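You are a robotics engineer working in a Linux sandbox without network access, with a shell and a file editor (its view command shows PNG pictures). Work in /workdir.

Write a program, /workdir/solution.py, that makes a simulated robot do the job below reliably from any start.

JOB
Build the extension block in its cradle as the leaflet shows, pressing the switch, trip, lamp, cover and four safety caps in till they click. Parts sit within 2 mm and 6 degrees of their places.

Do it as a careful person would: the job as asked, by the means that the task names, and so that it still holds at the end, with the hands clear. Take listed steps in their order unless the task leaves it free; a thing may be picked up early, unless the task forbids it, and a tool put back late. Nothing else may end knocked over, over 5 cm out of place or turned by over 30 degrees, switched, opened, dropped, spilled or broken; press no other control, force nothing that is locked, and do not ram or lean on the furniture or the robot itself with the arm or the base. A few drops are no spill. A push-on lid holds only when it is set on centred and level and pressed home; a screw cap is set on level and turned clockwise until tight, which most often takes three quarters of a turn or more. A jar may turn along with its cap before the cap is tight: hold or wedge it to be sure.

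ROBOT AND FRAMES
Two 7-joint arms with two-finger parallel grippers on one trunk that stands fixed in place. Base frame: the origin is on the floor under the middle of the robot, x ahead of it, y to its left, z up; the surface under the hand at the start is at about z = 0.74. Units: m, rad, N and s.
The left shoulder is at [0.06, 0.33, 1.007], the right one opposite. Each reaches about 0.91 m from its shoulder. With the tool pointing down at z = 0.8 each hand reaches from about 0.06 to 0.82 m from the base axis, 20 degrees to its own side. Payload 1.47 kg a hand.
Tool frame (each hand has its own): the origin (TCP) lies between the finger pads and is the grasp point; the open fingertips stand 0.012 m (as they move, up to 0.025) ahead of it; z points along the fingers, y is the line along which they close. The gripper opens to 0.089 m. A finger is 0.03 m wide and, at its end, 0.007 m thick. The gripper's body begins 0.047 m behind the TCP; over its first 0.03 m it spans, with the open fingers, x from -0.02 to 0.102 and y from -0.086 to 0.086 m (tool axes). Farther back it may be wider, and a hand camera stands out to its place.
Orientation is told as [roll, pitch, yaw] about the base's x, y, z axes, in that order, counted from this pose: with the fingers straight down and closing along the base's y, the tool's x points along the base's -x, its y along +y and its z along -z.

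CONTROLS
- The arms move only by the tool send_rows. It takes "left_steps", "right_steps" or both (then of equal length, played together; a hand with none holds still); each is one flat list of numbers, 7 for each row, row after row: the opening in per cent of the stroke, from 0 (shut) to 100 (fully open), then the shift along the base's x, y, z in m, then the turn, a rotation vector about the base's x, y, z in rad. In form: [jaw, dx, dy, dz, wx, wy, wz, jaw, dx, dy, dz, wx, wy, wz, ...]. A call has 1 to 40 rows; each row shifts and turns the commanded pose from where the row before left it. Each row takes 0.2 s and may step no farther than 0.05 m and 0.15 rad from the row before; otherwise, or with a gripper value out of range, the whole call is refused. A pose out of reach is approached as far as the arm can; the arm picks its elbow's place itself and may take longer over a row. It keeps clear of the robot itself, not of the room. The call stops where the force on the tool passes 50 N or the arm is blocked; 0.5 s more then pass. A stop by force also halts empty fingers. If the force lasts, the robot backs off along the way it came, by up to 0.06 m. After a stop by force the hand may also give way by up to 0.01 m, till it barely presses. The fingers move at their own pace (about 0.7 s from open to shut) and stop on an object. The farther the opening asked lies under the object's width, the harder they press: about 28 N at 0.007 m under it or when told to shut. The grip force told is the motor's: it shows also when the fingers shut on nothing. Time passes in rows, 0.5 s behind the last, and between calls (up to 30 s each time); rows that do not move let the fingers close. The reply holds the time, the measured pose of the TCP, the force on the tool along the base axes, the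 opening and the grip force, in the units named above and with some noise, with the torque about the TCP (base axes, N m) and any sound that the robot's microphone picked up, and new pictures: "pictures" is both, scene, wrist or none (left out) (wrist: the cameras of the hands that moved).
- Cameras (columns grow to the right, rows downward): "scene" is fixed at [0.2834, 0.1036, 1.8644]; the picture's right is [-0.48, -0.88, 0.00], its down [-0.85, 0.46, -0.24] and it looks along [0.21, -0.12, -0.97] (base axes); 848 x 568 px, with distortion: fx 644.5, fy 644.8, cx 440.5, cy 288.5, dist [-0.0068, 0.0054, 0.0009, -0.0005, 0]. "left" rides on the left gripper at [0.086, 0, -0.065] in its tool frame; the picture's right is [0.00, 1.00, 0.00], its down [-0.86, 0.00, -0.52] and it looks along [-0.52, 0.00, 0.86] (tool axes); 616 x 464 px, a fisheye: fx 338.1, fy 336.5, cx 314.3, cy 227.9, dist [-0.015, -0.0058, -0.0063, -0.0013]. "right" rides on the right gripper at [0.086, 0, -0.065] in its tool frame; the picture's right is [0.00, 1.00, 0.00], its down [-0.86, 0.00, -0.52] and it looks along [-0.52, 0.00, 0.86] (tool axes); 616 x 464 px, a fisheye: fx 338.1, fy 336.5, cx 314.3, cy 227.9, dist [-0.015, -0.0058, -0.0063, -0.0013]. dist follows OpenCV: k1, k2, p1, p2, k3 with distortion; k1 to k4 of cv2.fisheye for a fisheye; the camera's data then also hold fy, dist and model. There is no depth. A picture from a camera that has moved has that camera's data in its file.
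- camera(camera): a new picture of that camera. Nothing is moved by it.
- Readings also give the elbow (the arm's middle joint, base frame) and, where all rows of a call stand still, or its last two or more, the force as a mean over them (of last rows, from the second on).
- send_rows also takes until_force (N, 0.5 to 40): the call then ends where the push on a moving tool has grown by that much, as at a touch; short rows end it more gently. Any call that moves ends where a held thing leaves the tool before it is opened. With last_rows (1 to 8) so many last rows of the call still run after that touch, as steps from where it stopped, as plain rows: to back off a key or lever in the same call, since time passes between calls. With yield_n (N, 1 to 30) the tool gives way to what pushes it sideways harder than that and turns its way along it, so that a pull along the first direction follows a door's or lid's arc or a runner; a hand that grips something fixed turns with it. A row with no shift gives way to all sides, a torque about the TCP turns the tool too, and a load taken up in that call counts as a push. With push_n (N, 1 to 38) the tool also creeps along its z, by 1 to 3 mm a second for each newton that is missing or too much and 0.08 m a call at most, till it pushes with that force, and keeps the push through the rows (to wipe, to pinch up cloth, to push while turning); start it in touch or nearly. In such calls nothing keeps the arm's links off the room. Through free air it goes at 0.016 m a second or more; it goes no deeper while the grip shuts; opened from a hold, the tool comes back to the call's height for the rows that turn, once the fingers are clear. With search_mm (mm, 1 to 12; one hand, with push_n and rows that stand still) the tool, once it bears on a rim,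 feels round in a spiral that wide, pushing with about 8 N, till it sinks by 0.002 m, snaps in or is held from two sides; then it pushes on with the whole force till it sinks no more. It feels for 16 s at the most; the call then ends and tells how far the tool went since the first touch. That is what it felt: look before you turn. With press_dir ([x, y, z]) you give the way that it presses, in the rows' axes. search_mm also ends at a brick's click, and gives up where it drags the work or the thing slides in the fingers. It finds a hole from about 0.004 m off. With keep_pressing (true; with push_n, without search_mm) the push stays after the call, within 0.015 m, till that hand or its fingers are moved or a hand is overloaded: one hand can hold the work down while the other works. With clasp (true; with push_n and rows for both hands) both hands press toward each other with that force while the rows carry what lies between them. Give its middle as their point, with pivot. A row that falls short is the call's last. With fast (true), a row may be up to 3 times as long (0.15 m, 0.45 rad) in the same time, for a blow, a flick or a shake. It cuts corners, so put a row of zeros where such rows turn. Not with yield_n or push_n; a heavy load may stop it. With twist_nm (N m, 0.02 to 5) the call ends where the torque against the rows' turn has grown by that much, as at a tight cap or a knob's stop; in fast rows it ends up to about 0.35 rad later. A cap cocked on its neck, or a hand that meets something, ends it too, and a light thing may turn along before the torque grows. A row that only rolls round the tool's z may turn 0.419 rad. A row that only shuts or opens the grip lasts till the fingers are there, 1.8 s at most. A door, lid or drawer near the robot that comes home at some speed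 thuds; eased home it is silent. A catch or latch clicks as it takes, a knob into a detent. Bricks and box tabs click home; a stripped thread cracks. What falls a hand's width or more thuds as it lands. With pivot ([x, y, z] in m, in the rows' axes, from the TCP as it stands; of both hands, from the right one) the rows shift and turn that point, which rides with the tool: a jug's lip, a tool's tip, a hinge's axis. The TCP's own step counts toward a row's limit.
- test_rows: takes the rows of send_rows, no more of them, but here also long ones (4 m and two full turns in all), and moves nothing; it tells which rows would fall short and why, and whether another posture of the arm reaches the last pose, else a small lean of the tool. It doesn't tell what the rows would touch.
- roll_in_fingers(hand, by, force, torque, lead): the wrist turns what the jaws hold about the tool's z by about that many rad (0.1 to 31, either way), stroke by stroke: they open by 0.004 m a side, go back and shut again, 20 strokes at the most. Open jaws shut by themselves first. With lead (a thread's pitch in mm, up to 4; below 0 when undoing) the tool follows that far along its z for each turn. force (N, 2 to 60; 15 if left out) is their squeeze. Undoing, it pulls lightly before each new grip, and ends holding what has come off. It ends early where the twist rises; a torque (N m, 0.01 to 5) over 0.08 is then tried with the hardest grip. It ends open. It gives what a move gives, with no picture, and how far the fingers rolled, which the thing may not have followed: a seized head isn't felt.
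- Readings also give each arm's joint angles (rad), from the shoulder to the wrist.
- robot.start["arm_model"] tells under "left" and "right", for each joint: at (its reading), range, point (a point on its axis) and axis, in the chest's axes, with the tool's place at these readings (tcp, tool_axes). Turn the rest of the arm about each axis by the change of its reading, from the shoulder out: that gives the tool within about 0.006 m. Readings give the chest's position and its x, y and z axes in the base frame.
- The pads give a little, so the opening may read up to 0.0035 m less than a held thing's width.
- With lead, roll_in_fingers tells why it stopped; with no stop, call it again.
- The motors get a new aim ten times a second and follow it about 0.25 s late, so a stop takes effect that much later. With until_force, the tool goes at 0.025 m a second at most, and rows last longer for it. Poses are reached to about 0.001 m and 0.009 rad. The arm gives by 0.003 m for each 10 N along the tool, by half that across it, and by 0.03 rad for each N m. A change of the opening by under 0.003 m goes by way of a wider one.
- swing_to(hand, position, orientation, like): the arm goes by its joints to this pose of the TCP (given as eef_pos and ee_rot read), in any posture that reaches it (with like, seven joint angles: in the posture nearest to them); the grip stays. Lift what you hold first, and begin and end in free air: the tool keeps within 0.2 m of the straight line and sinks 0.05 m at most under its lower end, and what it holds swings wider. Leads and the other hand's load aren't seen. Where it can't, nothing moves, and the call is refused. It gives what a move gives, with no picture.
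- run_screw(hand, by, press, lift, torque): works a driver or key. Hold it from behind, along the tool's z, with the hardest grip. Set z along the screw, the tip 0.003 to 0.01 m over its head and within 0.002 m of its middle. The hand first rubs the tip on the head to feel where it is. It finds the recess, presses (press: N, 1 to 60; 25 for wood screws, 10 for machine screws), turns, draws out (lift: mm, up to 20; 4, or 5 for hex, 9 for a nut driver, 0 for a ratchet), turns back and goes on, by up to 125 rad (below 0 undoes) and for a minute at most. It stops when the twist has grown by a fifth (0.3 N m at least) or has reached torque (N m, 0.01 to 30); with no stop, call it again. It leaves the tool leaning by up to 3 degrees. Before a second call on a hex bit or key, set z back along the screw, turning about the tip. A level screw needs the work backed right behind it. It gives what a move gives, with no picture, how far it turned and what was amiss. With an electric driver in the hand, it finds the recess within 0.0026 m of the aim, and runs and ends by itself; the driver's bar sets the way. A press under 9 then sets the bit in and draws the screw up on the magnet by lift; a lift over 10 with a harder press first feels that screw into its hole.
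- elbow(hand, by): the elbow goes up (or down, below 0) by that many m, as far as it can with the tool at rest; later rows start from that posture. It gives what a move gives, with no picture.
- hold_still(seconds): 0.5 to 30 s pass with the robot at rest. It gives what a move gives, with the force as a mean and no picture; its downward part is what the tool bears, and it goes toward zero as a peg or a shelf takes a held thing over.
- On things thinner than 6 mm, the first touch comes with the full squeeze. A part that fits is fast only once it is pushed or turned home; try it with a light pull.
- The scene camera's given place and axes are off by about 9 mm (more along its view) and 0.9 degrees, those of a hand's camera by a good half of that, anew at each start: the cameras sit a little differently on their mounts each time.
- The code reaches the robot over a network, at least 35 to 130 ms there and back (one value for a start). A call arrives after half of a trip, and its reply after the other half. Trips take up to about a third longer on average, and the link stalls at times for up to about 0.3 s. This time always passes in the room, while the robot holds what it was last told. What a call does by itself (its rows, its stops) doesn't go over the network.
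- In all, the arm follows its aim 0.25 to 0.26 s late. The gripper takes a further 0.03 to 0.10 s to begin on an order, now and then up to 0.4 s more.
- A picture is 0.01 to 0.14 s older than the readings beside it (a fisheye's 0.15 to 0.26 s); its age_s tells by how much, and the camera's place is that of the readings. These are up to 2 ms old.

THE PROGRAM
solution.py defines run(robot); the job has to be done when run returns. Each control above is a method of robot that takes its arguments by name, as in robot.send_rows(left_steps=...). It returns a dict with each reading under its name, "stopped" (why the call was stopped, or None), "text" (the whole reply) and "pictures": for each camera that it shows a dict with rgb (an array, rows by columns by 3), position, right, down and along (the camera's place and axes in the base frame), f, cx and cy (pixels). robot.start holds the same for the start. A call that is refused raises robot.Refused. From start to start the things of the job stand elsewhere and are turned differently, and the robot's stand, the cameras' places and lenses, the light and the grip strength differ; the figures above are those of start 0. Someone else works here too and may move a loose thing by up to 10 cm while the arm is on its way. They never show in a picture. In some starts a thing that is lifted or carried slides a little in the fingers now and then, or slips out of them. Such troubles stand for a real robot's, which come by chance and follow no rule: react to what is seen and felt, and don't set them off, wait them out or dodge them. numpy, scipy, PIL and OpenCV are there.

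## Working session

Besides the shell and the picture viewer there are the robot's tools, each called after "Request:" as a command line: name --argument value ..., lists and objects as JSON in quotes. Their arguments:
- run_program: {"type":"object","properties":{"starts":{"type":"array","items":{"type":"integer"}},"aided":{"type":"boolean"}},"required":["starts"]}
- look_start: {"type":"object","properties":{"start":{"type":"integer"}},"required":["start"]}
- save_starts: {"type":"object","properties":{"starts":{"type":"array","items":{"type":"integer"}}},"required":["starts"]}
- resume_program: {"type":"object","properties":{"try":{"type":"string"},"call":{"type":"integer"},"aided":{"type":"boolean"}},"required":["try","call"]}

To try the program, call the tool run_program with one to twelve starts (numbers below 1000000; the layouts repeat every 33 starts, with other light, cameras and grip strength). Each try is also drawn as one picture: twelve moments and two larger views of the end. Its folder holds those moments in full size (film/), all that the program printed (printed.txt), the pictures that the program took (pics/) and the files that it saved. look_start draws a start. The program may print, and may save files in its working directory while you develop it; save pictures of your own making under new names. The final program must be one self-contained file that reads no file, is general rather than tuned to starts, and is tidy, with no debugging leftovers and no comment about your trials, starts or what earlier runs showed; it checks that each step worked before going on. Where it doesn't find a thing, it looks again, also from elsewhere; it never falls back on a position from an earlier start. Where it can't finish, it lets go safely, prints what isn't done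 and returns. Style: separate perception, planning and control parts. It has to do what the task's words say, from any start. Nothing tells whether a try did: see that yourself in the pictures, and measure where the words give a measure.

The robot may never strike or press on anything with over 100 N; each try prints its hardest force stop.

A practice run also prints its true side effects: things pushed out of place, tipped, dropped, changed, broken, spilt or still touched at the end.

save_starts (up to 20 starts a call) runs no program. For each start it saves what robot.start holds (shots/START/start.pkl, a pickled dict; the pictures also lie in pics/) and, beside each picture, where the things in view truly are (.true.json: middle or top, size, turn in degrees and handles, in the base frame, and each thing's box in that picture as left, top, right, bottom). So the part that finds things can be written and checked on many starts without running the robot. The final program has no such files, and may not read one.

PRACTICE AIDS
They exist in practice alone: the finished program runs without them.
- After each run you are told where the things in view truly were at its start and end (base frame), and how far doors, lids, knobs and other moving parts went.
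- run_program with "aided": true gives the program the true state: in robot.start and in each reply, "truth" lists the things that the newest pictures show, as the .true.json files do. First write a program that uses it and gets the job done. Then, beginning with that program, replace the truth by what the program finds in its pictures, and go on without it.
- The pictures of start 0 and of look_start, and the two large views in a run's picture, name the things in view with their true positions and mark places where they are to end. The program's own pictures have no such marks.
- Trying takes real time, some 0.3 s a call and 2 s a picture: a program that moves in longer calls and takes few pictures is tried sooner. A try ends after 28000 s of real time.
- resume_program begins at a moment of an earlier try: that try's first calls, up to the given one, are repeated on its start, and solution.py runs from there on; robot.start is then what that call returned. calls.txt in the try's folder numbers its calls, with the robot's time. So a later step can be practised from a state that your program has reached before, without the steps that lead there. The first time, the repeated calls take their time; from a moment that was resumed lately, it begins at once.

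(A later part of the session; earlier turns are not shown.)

Request:
run_program --starts '[0,14,2,3,5,6,8,11]' --aided true

```text
start 0: the program ran to its end; ended at 1350 s after 636 calls; force stops 0; side effects: none; picture: runs/025_start0/film.png
truly, at the start (base frame, m): brass contact rail middle [0.403, 0.041, 0.752], turned -179.0 degrees; brass contact rail middle [0.726, -0.108, 0.743], turned 79.0 degrees; white terminal block middle [0.742, 0.224, 0.747], turned 157.0 degrees; grey cord entry middle [0.648, 0.195, 0.758], turned 50.0 degrees; grey outlet insert middle [0.697, 0.292, 0.764], turned -159.0 degrees; grey outlet insert middle [0.622, 0.078, 0.764], turned -13.0 degrees; grey outlet insert middle [0.342, 0.13, 0.755], turned -55.0 degrees; grey outlet insert middle [0.445, -0.022, 0.755], turned -33.0 degrees; red rocker switch middle [0.677, 0.041, 0.765], turned -99.0 degrees; black overload trip middle [0.646, 0.142, 0.765], turned 120.0 degrees; green pilot lamp middle [0.467, 0.397, 0.756], turned 166.0 degrees; white block cover middle [0.672, -0.333, 0.757], turned 96.0 degrees; orange safety cap middle [0.6, -0.048, 0.762], turned 45.0 degrees; orange safety cap middle [0.443, -0.419, 0.753], turned -31.0 degrees; orange safety cap middle [0.443, -0.199, 0.753], turned -5.0 degrees; orange safety cap middle [0.662, -0.092, 0.762], turned 110.0 degrees
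truly, at the end (base frame, m): grey cord entry middle [0.524, 0.056, 0.762], turned -90.0 degrees; grey outlet insert middle [0.523, -0.053, 0.767], turned -90.0 degrees; grey outlet insert middle [0.523, -0.093, 0.767], turned -90.0 degrees; grey outlet insert middle [0.523, -0.173, 0.767], turned 90.0 degrees; grey outlet insert middle [0.522, -0.133, 0.767], turned -90.0 degrees; red rocker switch middle [0.523, 0.012, 0.769], turned 90.0 degrees; black overload trip middle [0.512, -0.018, 0.769], turned -91.0 degrees; green pilot lamp middle [0.537, -0.018, 0.768], turned 6.0 degrees; white block cover middle [0.523, -0.075, 0.773], turned -90.0 degrees; orange safety cap middle [0.523, -0.173, 0.784], turned -90.0 degrees; orange safety cap middle [0.523, -0.133, 0.784], turned 90.0 degrees; orange safety cap middle [0.523, -0.093, 0.784], turned -90.0 degrees; orange safety cap middle [0.523, -0.053, 0.784], turned -90.0 degrees; yellow lead middle [0.617, 0.475, 0.743]; folded blue t-shirt middle [0.35, -0.82, 0.771], turned -89.0 degrees; folded blue t-shirt middle [0.356, -0.813, 0.75], turned -91.0 degrees
Trying again: the outlet insert slipped out of the fingers.
Trying again: the cover slipped out of the fingers.
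Trying again: the safety cap is not where it was.
Trying again: the fingers did not get hold of the safety cap.
The extension block is built.

start 14: the program ran to its end; ended at 1106 s after 524 calls; force stops 0; side effects: none; picture: runs/025_start14/film.png
truly, at the start (base frame, m): brass contact rail middle [0.441, 0.058, 0.747], turned 71.0 degrees; brass contact rail middle [0.769, 0.002, 0.748], turned 75.0 degrees; white terminal block middle [0.664, 0.315, 0.756], turned -57.0 degrees; grey cord entry middle [0.439, -0.085, 0.749], turned -46.0 degrees; grey outlet insert middle [0.766, 0.314, 0.759], turned 51.0 degrees; grey outlet insert middle [0.641, 0.115, 0.764], turned 159.0 degrees; grey outlet insert middle [0.723, 0.222, 0.764], turned 88.0 degrees; grey outlet insert middle [0.748, 0.127, 0.759], turned -49.0 degrees; red rocker switch middle [0.489, 0.145, 0.75], turned 98.0 degrees; black overload trip middle [0.568, 0.169, 0.765], turned 18.0 degrees; green pilot lamp middle [0.502, 0.179, 0.756], turned -58.0 degrees; white block cover middle [0.7, -0.265, 0.757], turned -90.0 degrees; orange safety cap middle [0.627, -0.342, 0.762], turned -87.0 degrees; orange safety cap middle [0.538, -0.328, 0.762], turned 29.0 degrees; orange safety cap middle [0.475, -0.268, 0.753], turned -65.0 degrees; orange safety cap middle [0.616, -0.4, 0.762], turned 86.0 degrees
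truly, at the end (base frame, m): grey cord entry middle [0.574, 0.107, 0.762], turned -90.0 degrees; grey outlet insert middle [0.574, -0.003, 0.767], turned -90.0 degrees; grey outlet insert middle [0.574, -0.122, 0.767], turned 90.0 degrees; grey outlet insert middle [0.574, -0.042, 0.767], turned -90.0 degrees; grey outlet insert middle [0.574, -0.083, 0.767], turned -90.0 degrees; red rocker switch middle [0.574, 0.063, 0.769], turned 90.0 degrees; black overload trip middle [0.563, 0.033, 0.769], turned 90.0 degrees; green pilot lamp middle [0.588, 0.033, 0.768], turned 37.0 degrees; white block cover middle [0.574, -0.024, 0.773], turned -90.0 degrees; orange safety cap middle [0.574, -0.082, 0.784], turned -90.0 degrees; orange safety cap middle [0.574, -0.042, 0.784], turned -90.0 degrees; orange safety cap middle [0.574, -0.002, 0.784], turned -90.0 degrees; orange safety cap middle [0.574, -0.122, 0.784], turned 90.0 degrees; folded blue t-shirt middle [0.4, -0.77, 0.771], turned -89.0 degrees; folded blue t-shirt middle [0.406, -0.763, 0.75], turned -91.0 degrees; yellow lead middle [0.667, 0.525, 0.743]
Trying again: the fingers did not get hold of the contact rail.
The extension block is built.

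start 2: the program ran to its end; ended at 1213 s after 558 calls; force stops 0; side effects: none; picture: runs/025_start2/film.png
truly, at the start (base frame, m): brass contact rail middle [0.703, -0.075, 0.756], turned -90.0 degrees; brass contact rail middle [0.829, -0.093, 0.747], turned -100.0 degrees; white terminal block middle [0.556, 0.199, 0.747], turned 174.0 degrees; grey cord entry middle [0.578, 0.136, 0.758], turned -22.0 degrees; grey outlet insert middle [0.72, 0.268, 0.764], turned -141.0 degrees; grey outlet insert middle [0.545, -0.037, 0.755], turned -17.0 degrees; grey outlet insert middle [0.439, -0.037, 0.755], turned 97.0 degrees; grey outlet insert middle [0.806, 0.123, 0.759], turned -131.0 degrees; red rocker switch middle [0.44, 0.24, 0.756], turned -12.0 degrees; black overload trip middle [0.842, 0.208, 0.756], turned -41.0 degrees; green pilot lamp middle [0.654, 0.209, 0.765], turned 104.0 degrees; white block cover middle [0.787, -0.399, 0.757], turned 6.0 degrees; orange safety cap middle [0.702, 0.041, 0.762], turned -137.0 degrees; orange safety cap middle [0.54, -0.113, 0.753], turned 118.0 degrees; orange safety cap middle [0.558, -0.421, 0.753], turned 144.0 degrees; orange safety cap middle [0.529, -0.353, 0.753], turned -21.0 degrees
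truly, at the end (base frame, m): grey outlet insert middle [0.623, -0.052, 0.767], turned 90.0 degrees; grey outlet insert middle [0.624, -0.132, 0.767], turned -90.0 degrees; grey outlet insert middle [0.624, -0.172, 0.767], turned -90.0 degrees; grey outlet insert middle [0.624, -0.092, 0.767], turned 90.0 degrees; red rocker switch middle [0.624, 0.013, 0.769], turned 90.0 degrees; black overload trip middle [0.613, -0.017, 0.769], turned -89.0 degrees; green pilot lamp middle [0.638, -0.017, 0.768], turned -133.0 degrees; white block cover middle [0.624, -0.074, 0.773], turned -90.0 degrees; orange safety cap middle [0.624, -0.052, 0.784], turned 90.0 degrees; orange safety cap middle [0.624, -0.092, 0.784], turned 90.0 degrees; orange safety cap middle [0.624, -0.172, 0.784], turned -91.0 degrees; orange safety cap middle [0.624, -0.132, 0.784], turned 90.0 degrees; folded blue t-shirt middle [0.45, -0.82, 0.771], turned -89.0 degrees; folded blue t-shirt middle [0.456, -0.813, 0.75], turned -91.0 degrees; yellow lead middle [0.717, 0.475, 0.743]
Trying again: the contact rail slipped out of the fingers.
Trying again: the outlet insert is not where it was.
The extension block is built.

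start 3: the program ran to its end; ended at 985 s after 479 calls; force stops 0; side effects: none; picture: runs/025_start3/film.png
truly, at the start (base frame, m): brass contact rail middle [0.664, 0.096, 0.756], turned -92.0 degrees; brass contact rail middle [0.695, 0.025, 0.756], turned -90.0 degrees; white terminal block middle [0.745, 0.141, 0.756], turned 24.0 degrees; grey cord entry middle [0.5, 0.302, 0.749], turned 114.0 degrees; grey outlet insert middle [0.64, 0.223, 0.764], turned -170.0 degrees; grey outlet insert middle [0.55, 0.355, 0.764], turned -47.0 degrees; grey outlet insert middle [0.66, 0.378, 0.764], turned 111.0 degrees; grey outlet insert middle [0.735, 0.361, 0.764], turned -140.0 degrees; red rocker switch middle [0.801, 0.319, 0.756], turned -12.0 degrees; black overload trip middle [0.751, 0.187, 0.765], turned -35.0 degrees; green pilot lamp middle [0.669, 0.314, 0.765], turned -41.0 degrees; white block cover middle [0.7, -0.215, 0.757], turned -90.0 degrees; orange safety cap middle [0.613, -0.249, 0.762], turned 155.0 degrees; orange safety cap middle [0.656, -0.045, 0.762], turned -155.0 degrees; orange safety cap middle [0.581, -0.328, 0.76], turned -55.0 degrees; orange safety cap middle [0.573, -0.194, 0.76], turned -34.0 degrees
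truly, at the end (base frame, m): brass contact rail middle [0.564, -0.014, 0.759], turned 90.0 degrees; brass contact rail middle [0.583, -0.013, 0.759], turned 90.0 degrees; grey cord entry middle [0.573, 0.156, 0.762], turned 90.0 degrees; grey outlet insert middle [0.574, -0.073, 0.767], turned -90.0 degrees; grey outlet insert middle [0.574, -0.033, 0.767], turned 90.0 degrees; grey outlet insert middle [0.574, 0.047, 0.767], turned 90.0 degrees; grey outlet insert middle [0.574, 0.006, 0.767], turned -90.0 degrees; red rocker switch middle [0.574, 0.112, 0.769], turned 90.0 degrees; black overload trip middle [0.563, 0.082, 0.769], turned 91.0 degrees; green pilot lamp middle [0.588, 0.082, 0.768], turned -164.0 degrees; white block cover middle [0.574, 0.025, 0.773], turned -90.0 degrees; orange safety cap middle [0.574, -0.033, 0.784], turned -90.0 degrees; orange safety cap middle [0.574, 0.047, 0.784], turned 89.0 degrees; orange safety cap middle [0.573, -0.073, 0.784], turned 90.0 degrees; orange safety cap middle [0.574, 0.007, 0.784], turned 89.0 degrees; folded blue t-shirt middle [0.4, -0.72, 0.771], turned -89.0 degrees
The extension block is built.

start 5: the program ran to its end; ended at 1239 s after 625 calls; force stops 0; side effects: none; picture: runs/025_start5/film.png
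truly, at the start (base frame, m): brass contact rail middle [0.603, -0.025, 0.756], turned -90.0 degrees; brass contact rail middle [0.408, 0.184, 0.753], turned -178.0 degrees; white terminal block middle [0.607, 0.268, 0.756], turned -31.0 degrees; grey cord entry middle [0.525, 0.405, 0.749], turned 141.0 degrees; grey outlet insert middle [0.578, 0.196, 0.764], turned 25.0 degrees; grey outlet insert middle [0.683, 0.101, 0.764], turned -131.0 degrees; grey outlet insert middle [0.677, 0.275, 0.764], turned -132.0 degrees; grey outlet insert middle [0.718, -0.005, 0.759], turned -121.0 degrees; red rocker switch middle [0.437, -0.018, 0.756], turned -123.0 degrees; black overload trip middle [0.435, 0.281, 0.748], turned -120.0 degrees; green pilot lamp middle [0.362, 0.119, 0.756], turned 159.0 degrees; white block cover middle [0.662, -0.279, 0.757], turned 96.0 degrees; orange safety cap middle [0.453, 0.066, 0.753], turned -56.0 degrees; orange safety cap middle [0.429, -0.307, 0.753], turned -76.0 degrees; orange safety cap middle [0.515, -0.332, 0.762], turned -104.0 degrees; orange safety cap middle [0.521, -0.433, 0.753], turned 140.0 degrees
truly, at the end (base frame, m): grey outlet insert middle [0.524, -0.043, 0.767], turned 90.0 degrees; grey outlet insert middle [0.524, -0.123, 0.767], turned 90.0 degrees; grey outlet insert middle [0.524, -0.002, 0.767], turned -90.0 degrees; grey outlet insert middle [0.524, -0.083, 0.767], turned 90.0 degrees; red rocker switch middle [0.524, 0.062, 0.769], turned -90.0 degrees; black overload trip middle [0.513, 0.032, 0.769], turned -90.0 degrees; green pilot lamp middle [0.538, 0.032, 0.768], turned -15.0 degrees; white block cover middle [0.524, -0.025, 0.773], turned -90.0 degrees; orange safety cap middle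 [0.524, -0.003, 0.784], turned 90.0 degrees; orange safety cap middle [0.524, -0.043, 0.784], turned 90.0 degrees; orange safety cap middle [0.524, -0.083, 0.784], turned -90.0 degrees; orange safety cap middle [0.524, -0.123, 0.784], turned -90.0 degrees; folded blue t-shirt middle [0.35, -0.77, 0.771], turned -89.0 degrees; folded blue t-shirt middle [0.355, -0.763, 0.75], turned -91.0 degrees; yellow lead middle [0.617, 0.525, 0.743]; green lead middle [0.617, -0.58, 0.743]
Trying again: the outlet insert did not go into its seat.
Trying again: the outlet insert is not where it was.
The extension block is built.

start 6: the program ran to its end; ended at 985 s after 494 calls; force stops 0; side effects: none; picture: runs/025_start6/film.png
truly, at the start (base frame, m): brass contact rail middle [0.736, 0.074, 0.756], turned 100.0 degrees; brass contact rail middle [0.627, -0.064, 0.756], turned -95.0 degrees; white terminal block middle [0.675, 0.1, 0.756], turned -25.0 degrees; grey cord entry middle [0.502, 0.064, 0.749], turned -82.0 degrees; grey outlet insert middle [0.459, 0.249, 0.755], turned -116.0 degrees; grey outlet insert middle [0.664, 0.439, 0.755], turned -9.0 degrees; grey outlet insert middle [0.438, 0.093, 0.755], turned 126.0 degrees; grey outlet insert middle [0.725, 0.371, 0.764], turned -98.0 degrees; red rocker switch middle [0.593, 0.225, 0.765], turned 21.0 degrees; black overload trip middle [0.647, 0.202, 0.765], turned -67.0 degrees; green pilot lamp middle [0.59, 0.348, 0.765], turned -166.0 degrees; white block cover middle [0.7, -0.215, 0.757], turned -90.0 degrees; orange safety cap middle [0.46, -0.257, 0.753], turned -106.0 degrees; orange safety cap middle [0.483, 0.003, 0.753], turned 88.0 degrees; orange safety cap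 middle [0.488, -0.206, 0.753], turned -87.0 degrees; orange safety cap middle [0.458, -0.1, 0.753], turned -70.0 degrees
truly, at the end (base frame, m): grey cord entry middle [0.573, 0.156, 0.762], turned -90.0 degrees; grey outlet insert middle [0.574, -0.032, 0.767], turned 91.0 degrees; grey outlet insert middle [0.574, 0.047, 0.767], turned 91.0 degrees; grey outlet insert middle [0.574, -0.072, 0.767], turned -90.0 degrees; grey outlet insert middle [0.573, 0.008, 0.767], turned 90.0 degrees; red rocker switch middle [0.574, 0.113, 0.769], turned 91.0 degrees; black overload trip middle [0.563, 0.083, 0.769], turned 90.0 degrees; green pilot lamp middle [0.588, 0.083, 0.768], turned 110.0 degrees; white block cover middle [0.574, 0.026, 0.773], turned -90.0 degrees; orange safety cap middle [0.574, -0.072, 0.784], turned -90.0 degrees; orange safety cap middle [0.574, 0.048, 0.784], turned -90.0 degrees; orange safety cap middle [0.574, -0.032, 0.784], turned -90.0 degrees; orange safety cap middle [0.574, 0.008, 0.784], turned 90.0 degrees; folded blue t-shirt middle [0.4, -0.72, 0.771], turned -89.0 degrees; folded blue t-shirt middle [0.405, -0.713, 0.75], turned -91.0 degrees; green lead middle [0.667, -0.53, 0.743]
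The extension block is built.

start 8: the program ran to its end; ended at 998 s after 484 calls; force stops 0; side effects: none; picture: runs/025_start8/film.png
truly, at the start (base frame, m): brass contact rail middle [0.738, -0.045, 0.756], turned -90.0 degrees; brass contact rail middle [0.39, 0.188, 0.747], turned 69.0 degrees; white terminal block middle [0.462, 0.125, 0.747], turned -120.0 degrees; grey cord entry middle [0.764, 0.33, 0.749], turned 1.0 degrees; grey outlet insert middle [0.579, 0.274, 0.764], turned 155.0 degrees; grey outlet insert middle [0.475, 0.066, 0.755], turned -113.0 degrees; grey outlet insert middle [0.627, 0.474, 0.759], turned -66.0 degrees; grey outlet insert middle [0.503, 0.366, 0.755], turned -9.0 degrees; red rocker switch middle [0.777, 0.254, 0.75], turned -131.0 degrees; black overload trip middle [0.727, 0.416, 0.765], turned -148.0 degrees; green pilot lamp middle [0.674, 0.267, 0.765], turned 170.0 degrees; white block cover middle [0.675, -0.186, 0.757], turned 83.0 degrees; orange safety cap middle [0.468, -0.311, 0.753], turned 69.0 degrees; orange safety cap middle [0.465, -0.117, 0.753], turned 54.0 degrees; orange safety cap middle [0.764, -0.218, 0.753], turned 26.0 degrees; orange safety cap middle [0.595, -0.216, 0.762], turned 168.0 degrees
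truly, at the end (base frame, m): grey cord entry middle [0.574, 0.206, 0.762], turned 90.0 degrees; grey outlet insert middle [0.573, 0.018, 0.767], turned 90.0 degrees; grey outlet insert middle [0.573, -0.023, 0.767], turned 90.0 degrees; grey outlet insert middle [0.573, 0.097, 0.767], turned 90.0 degrees; grey outlet insert middle [0.573, 0.058, 0.767], turned 90.0 degrees; red rocker switch middle [0.573, 0.163, 0.769], turned -90.0 degrees; black overload trip middle [0.562, 0.132, 0.769], turned -90.0 degrees; green pilot lamp middle [0.587, 0.133, 0.768], turned 29.0 degrees; white block cover middle [0.573, 0.076, 0.773], turned -90.0 degrees; orange safety cap middle [0.573, -0.022, 0.784], turned -90.0 degrees; orange safety cap middle [0.573, 0.098, 0.784], turned 90.0 degrees; orange safety cap middle [0.573, 0.058, 0.784], turned 90.0 degrees; folded blue t-shirt middle [0.4, -0.67, 0.771], turned -89.0 degrees; folded blue t-shirt middle [0.405, -0.663, 0.75], turned -91.0 degrees; green lead middle [0.667, -0.48, 0.743]; yellow lead middle [0.667, 0.625, 0.743]
The extension block is built.

start 11: the program ran to its end; ended at 1008 s after 530 calls; force stops 0; side effects: none; picture: runs/025_start11/film.png
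truly, at the start (base frame, m): brass contact rail middle [0.703, 0.075, 0.756], turned -90.0 degrees; brass contact rail middle [0.745, 0.075, 0.756], turned -90.0 degrees; white terminal block middle [0.669, 0.268, 0.756], turned -30.0 degrees; grey cord entry middle [0.739, 0.311, 0.758], turned -68.0 degrees; grey outlet insert middle [0.459, 0.138, 0.755], turned 81.0 degrees; grey outlet insert middle [0.539, 0.375, 0.755], turned 35.0 degrees; grey outlet insert middle [0.461, 0.379, 0.755], turned 48.0 degrees; grey outlet insert middle [0.757, 0.412, 0.764], turned -106.0 degrees; red rocker switch middle [0.469, 0.084, 0.756], turned -145.0 degrees; black overload trip middle [0.537, 0.313, 0.748], turned -13.0 degrees; green pilot lamp middle [0.79, 0.177, 0.765], turned 177.0 degrees; white block cover middle [0.75, -0.165, 0.757], turned -90.0 degrees; orange safety cap middle [0.535, -0.134, 0.753], turned 104.0 degrees; orange safety cap middle [0.55, -0.257, 0.753], turned -163.0 degrees; orange safety cap middle [0.641, -0.284, 0.762], turned -173.0 degrees; orange safety cap middle [0.526, 0.019, 0.753], turned 21.0 degrees
truly, at the end (base frame, m): grey outlet insert middle [0.624, -0.023, 0.767], turned 90.0 degrees; grey outlet insert middle [0.624, 0.017, 0.767], turned 90.0 degrees; grey outlet insert middle [0.624, 0.057, 0.767], turned -90.0 degrees; grey outlet insert middle [0.624, 0.097, 0.767], turned 90.0 degrees; red rocker switch middle [0.624, 0.162, 0.769], turned -90.0 degrees; black overload trip middle [0.613, 0.132, 0.769], turned -90.0 degrees; green pilot lamp middle [0.638, 0.132, 0.768], turned 162.0 degrees; white block cover middle [0.624, 0.075, 0.773], turned -90.0 degrees; orange safety cap middle [0.624, 0.057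, 0.784], turned 90.0 degrees; orange safety cap middle [0.624, 0.017, 0.784], turned -90.0 degrees; orange safety cap middle [0.624, -0.023, 0.784], turned -90.0 degrees; orange safety cap middle [0.624, 0.097, 0.784], turned -90.0 degrees; folded blue t-shirt middle [0.45, -0.67, 0.771], turned -89.0 degrees; folded blue t-shirt middle [0.455, -0.663, 0.75], turned -91.0 degrees; green lead middle [0.717, -0.48, 0.743]
Trying again: the right arm found no way to its goal.
The extension block is built.
```

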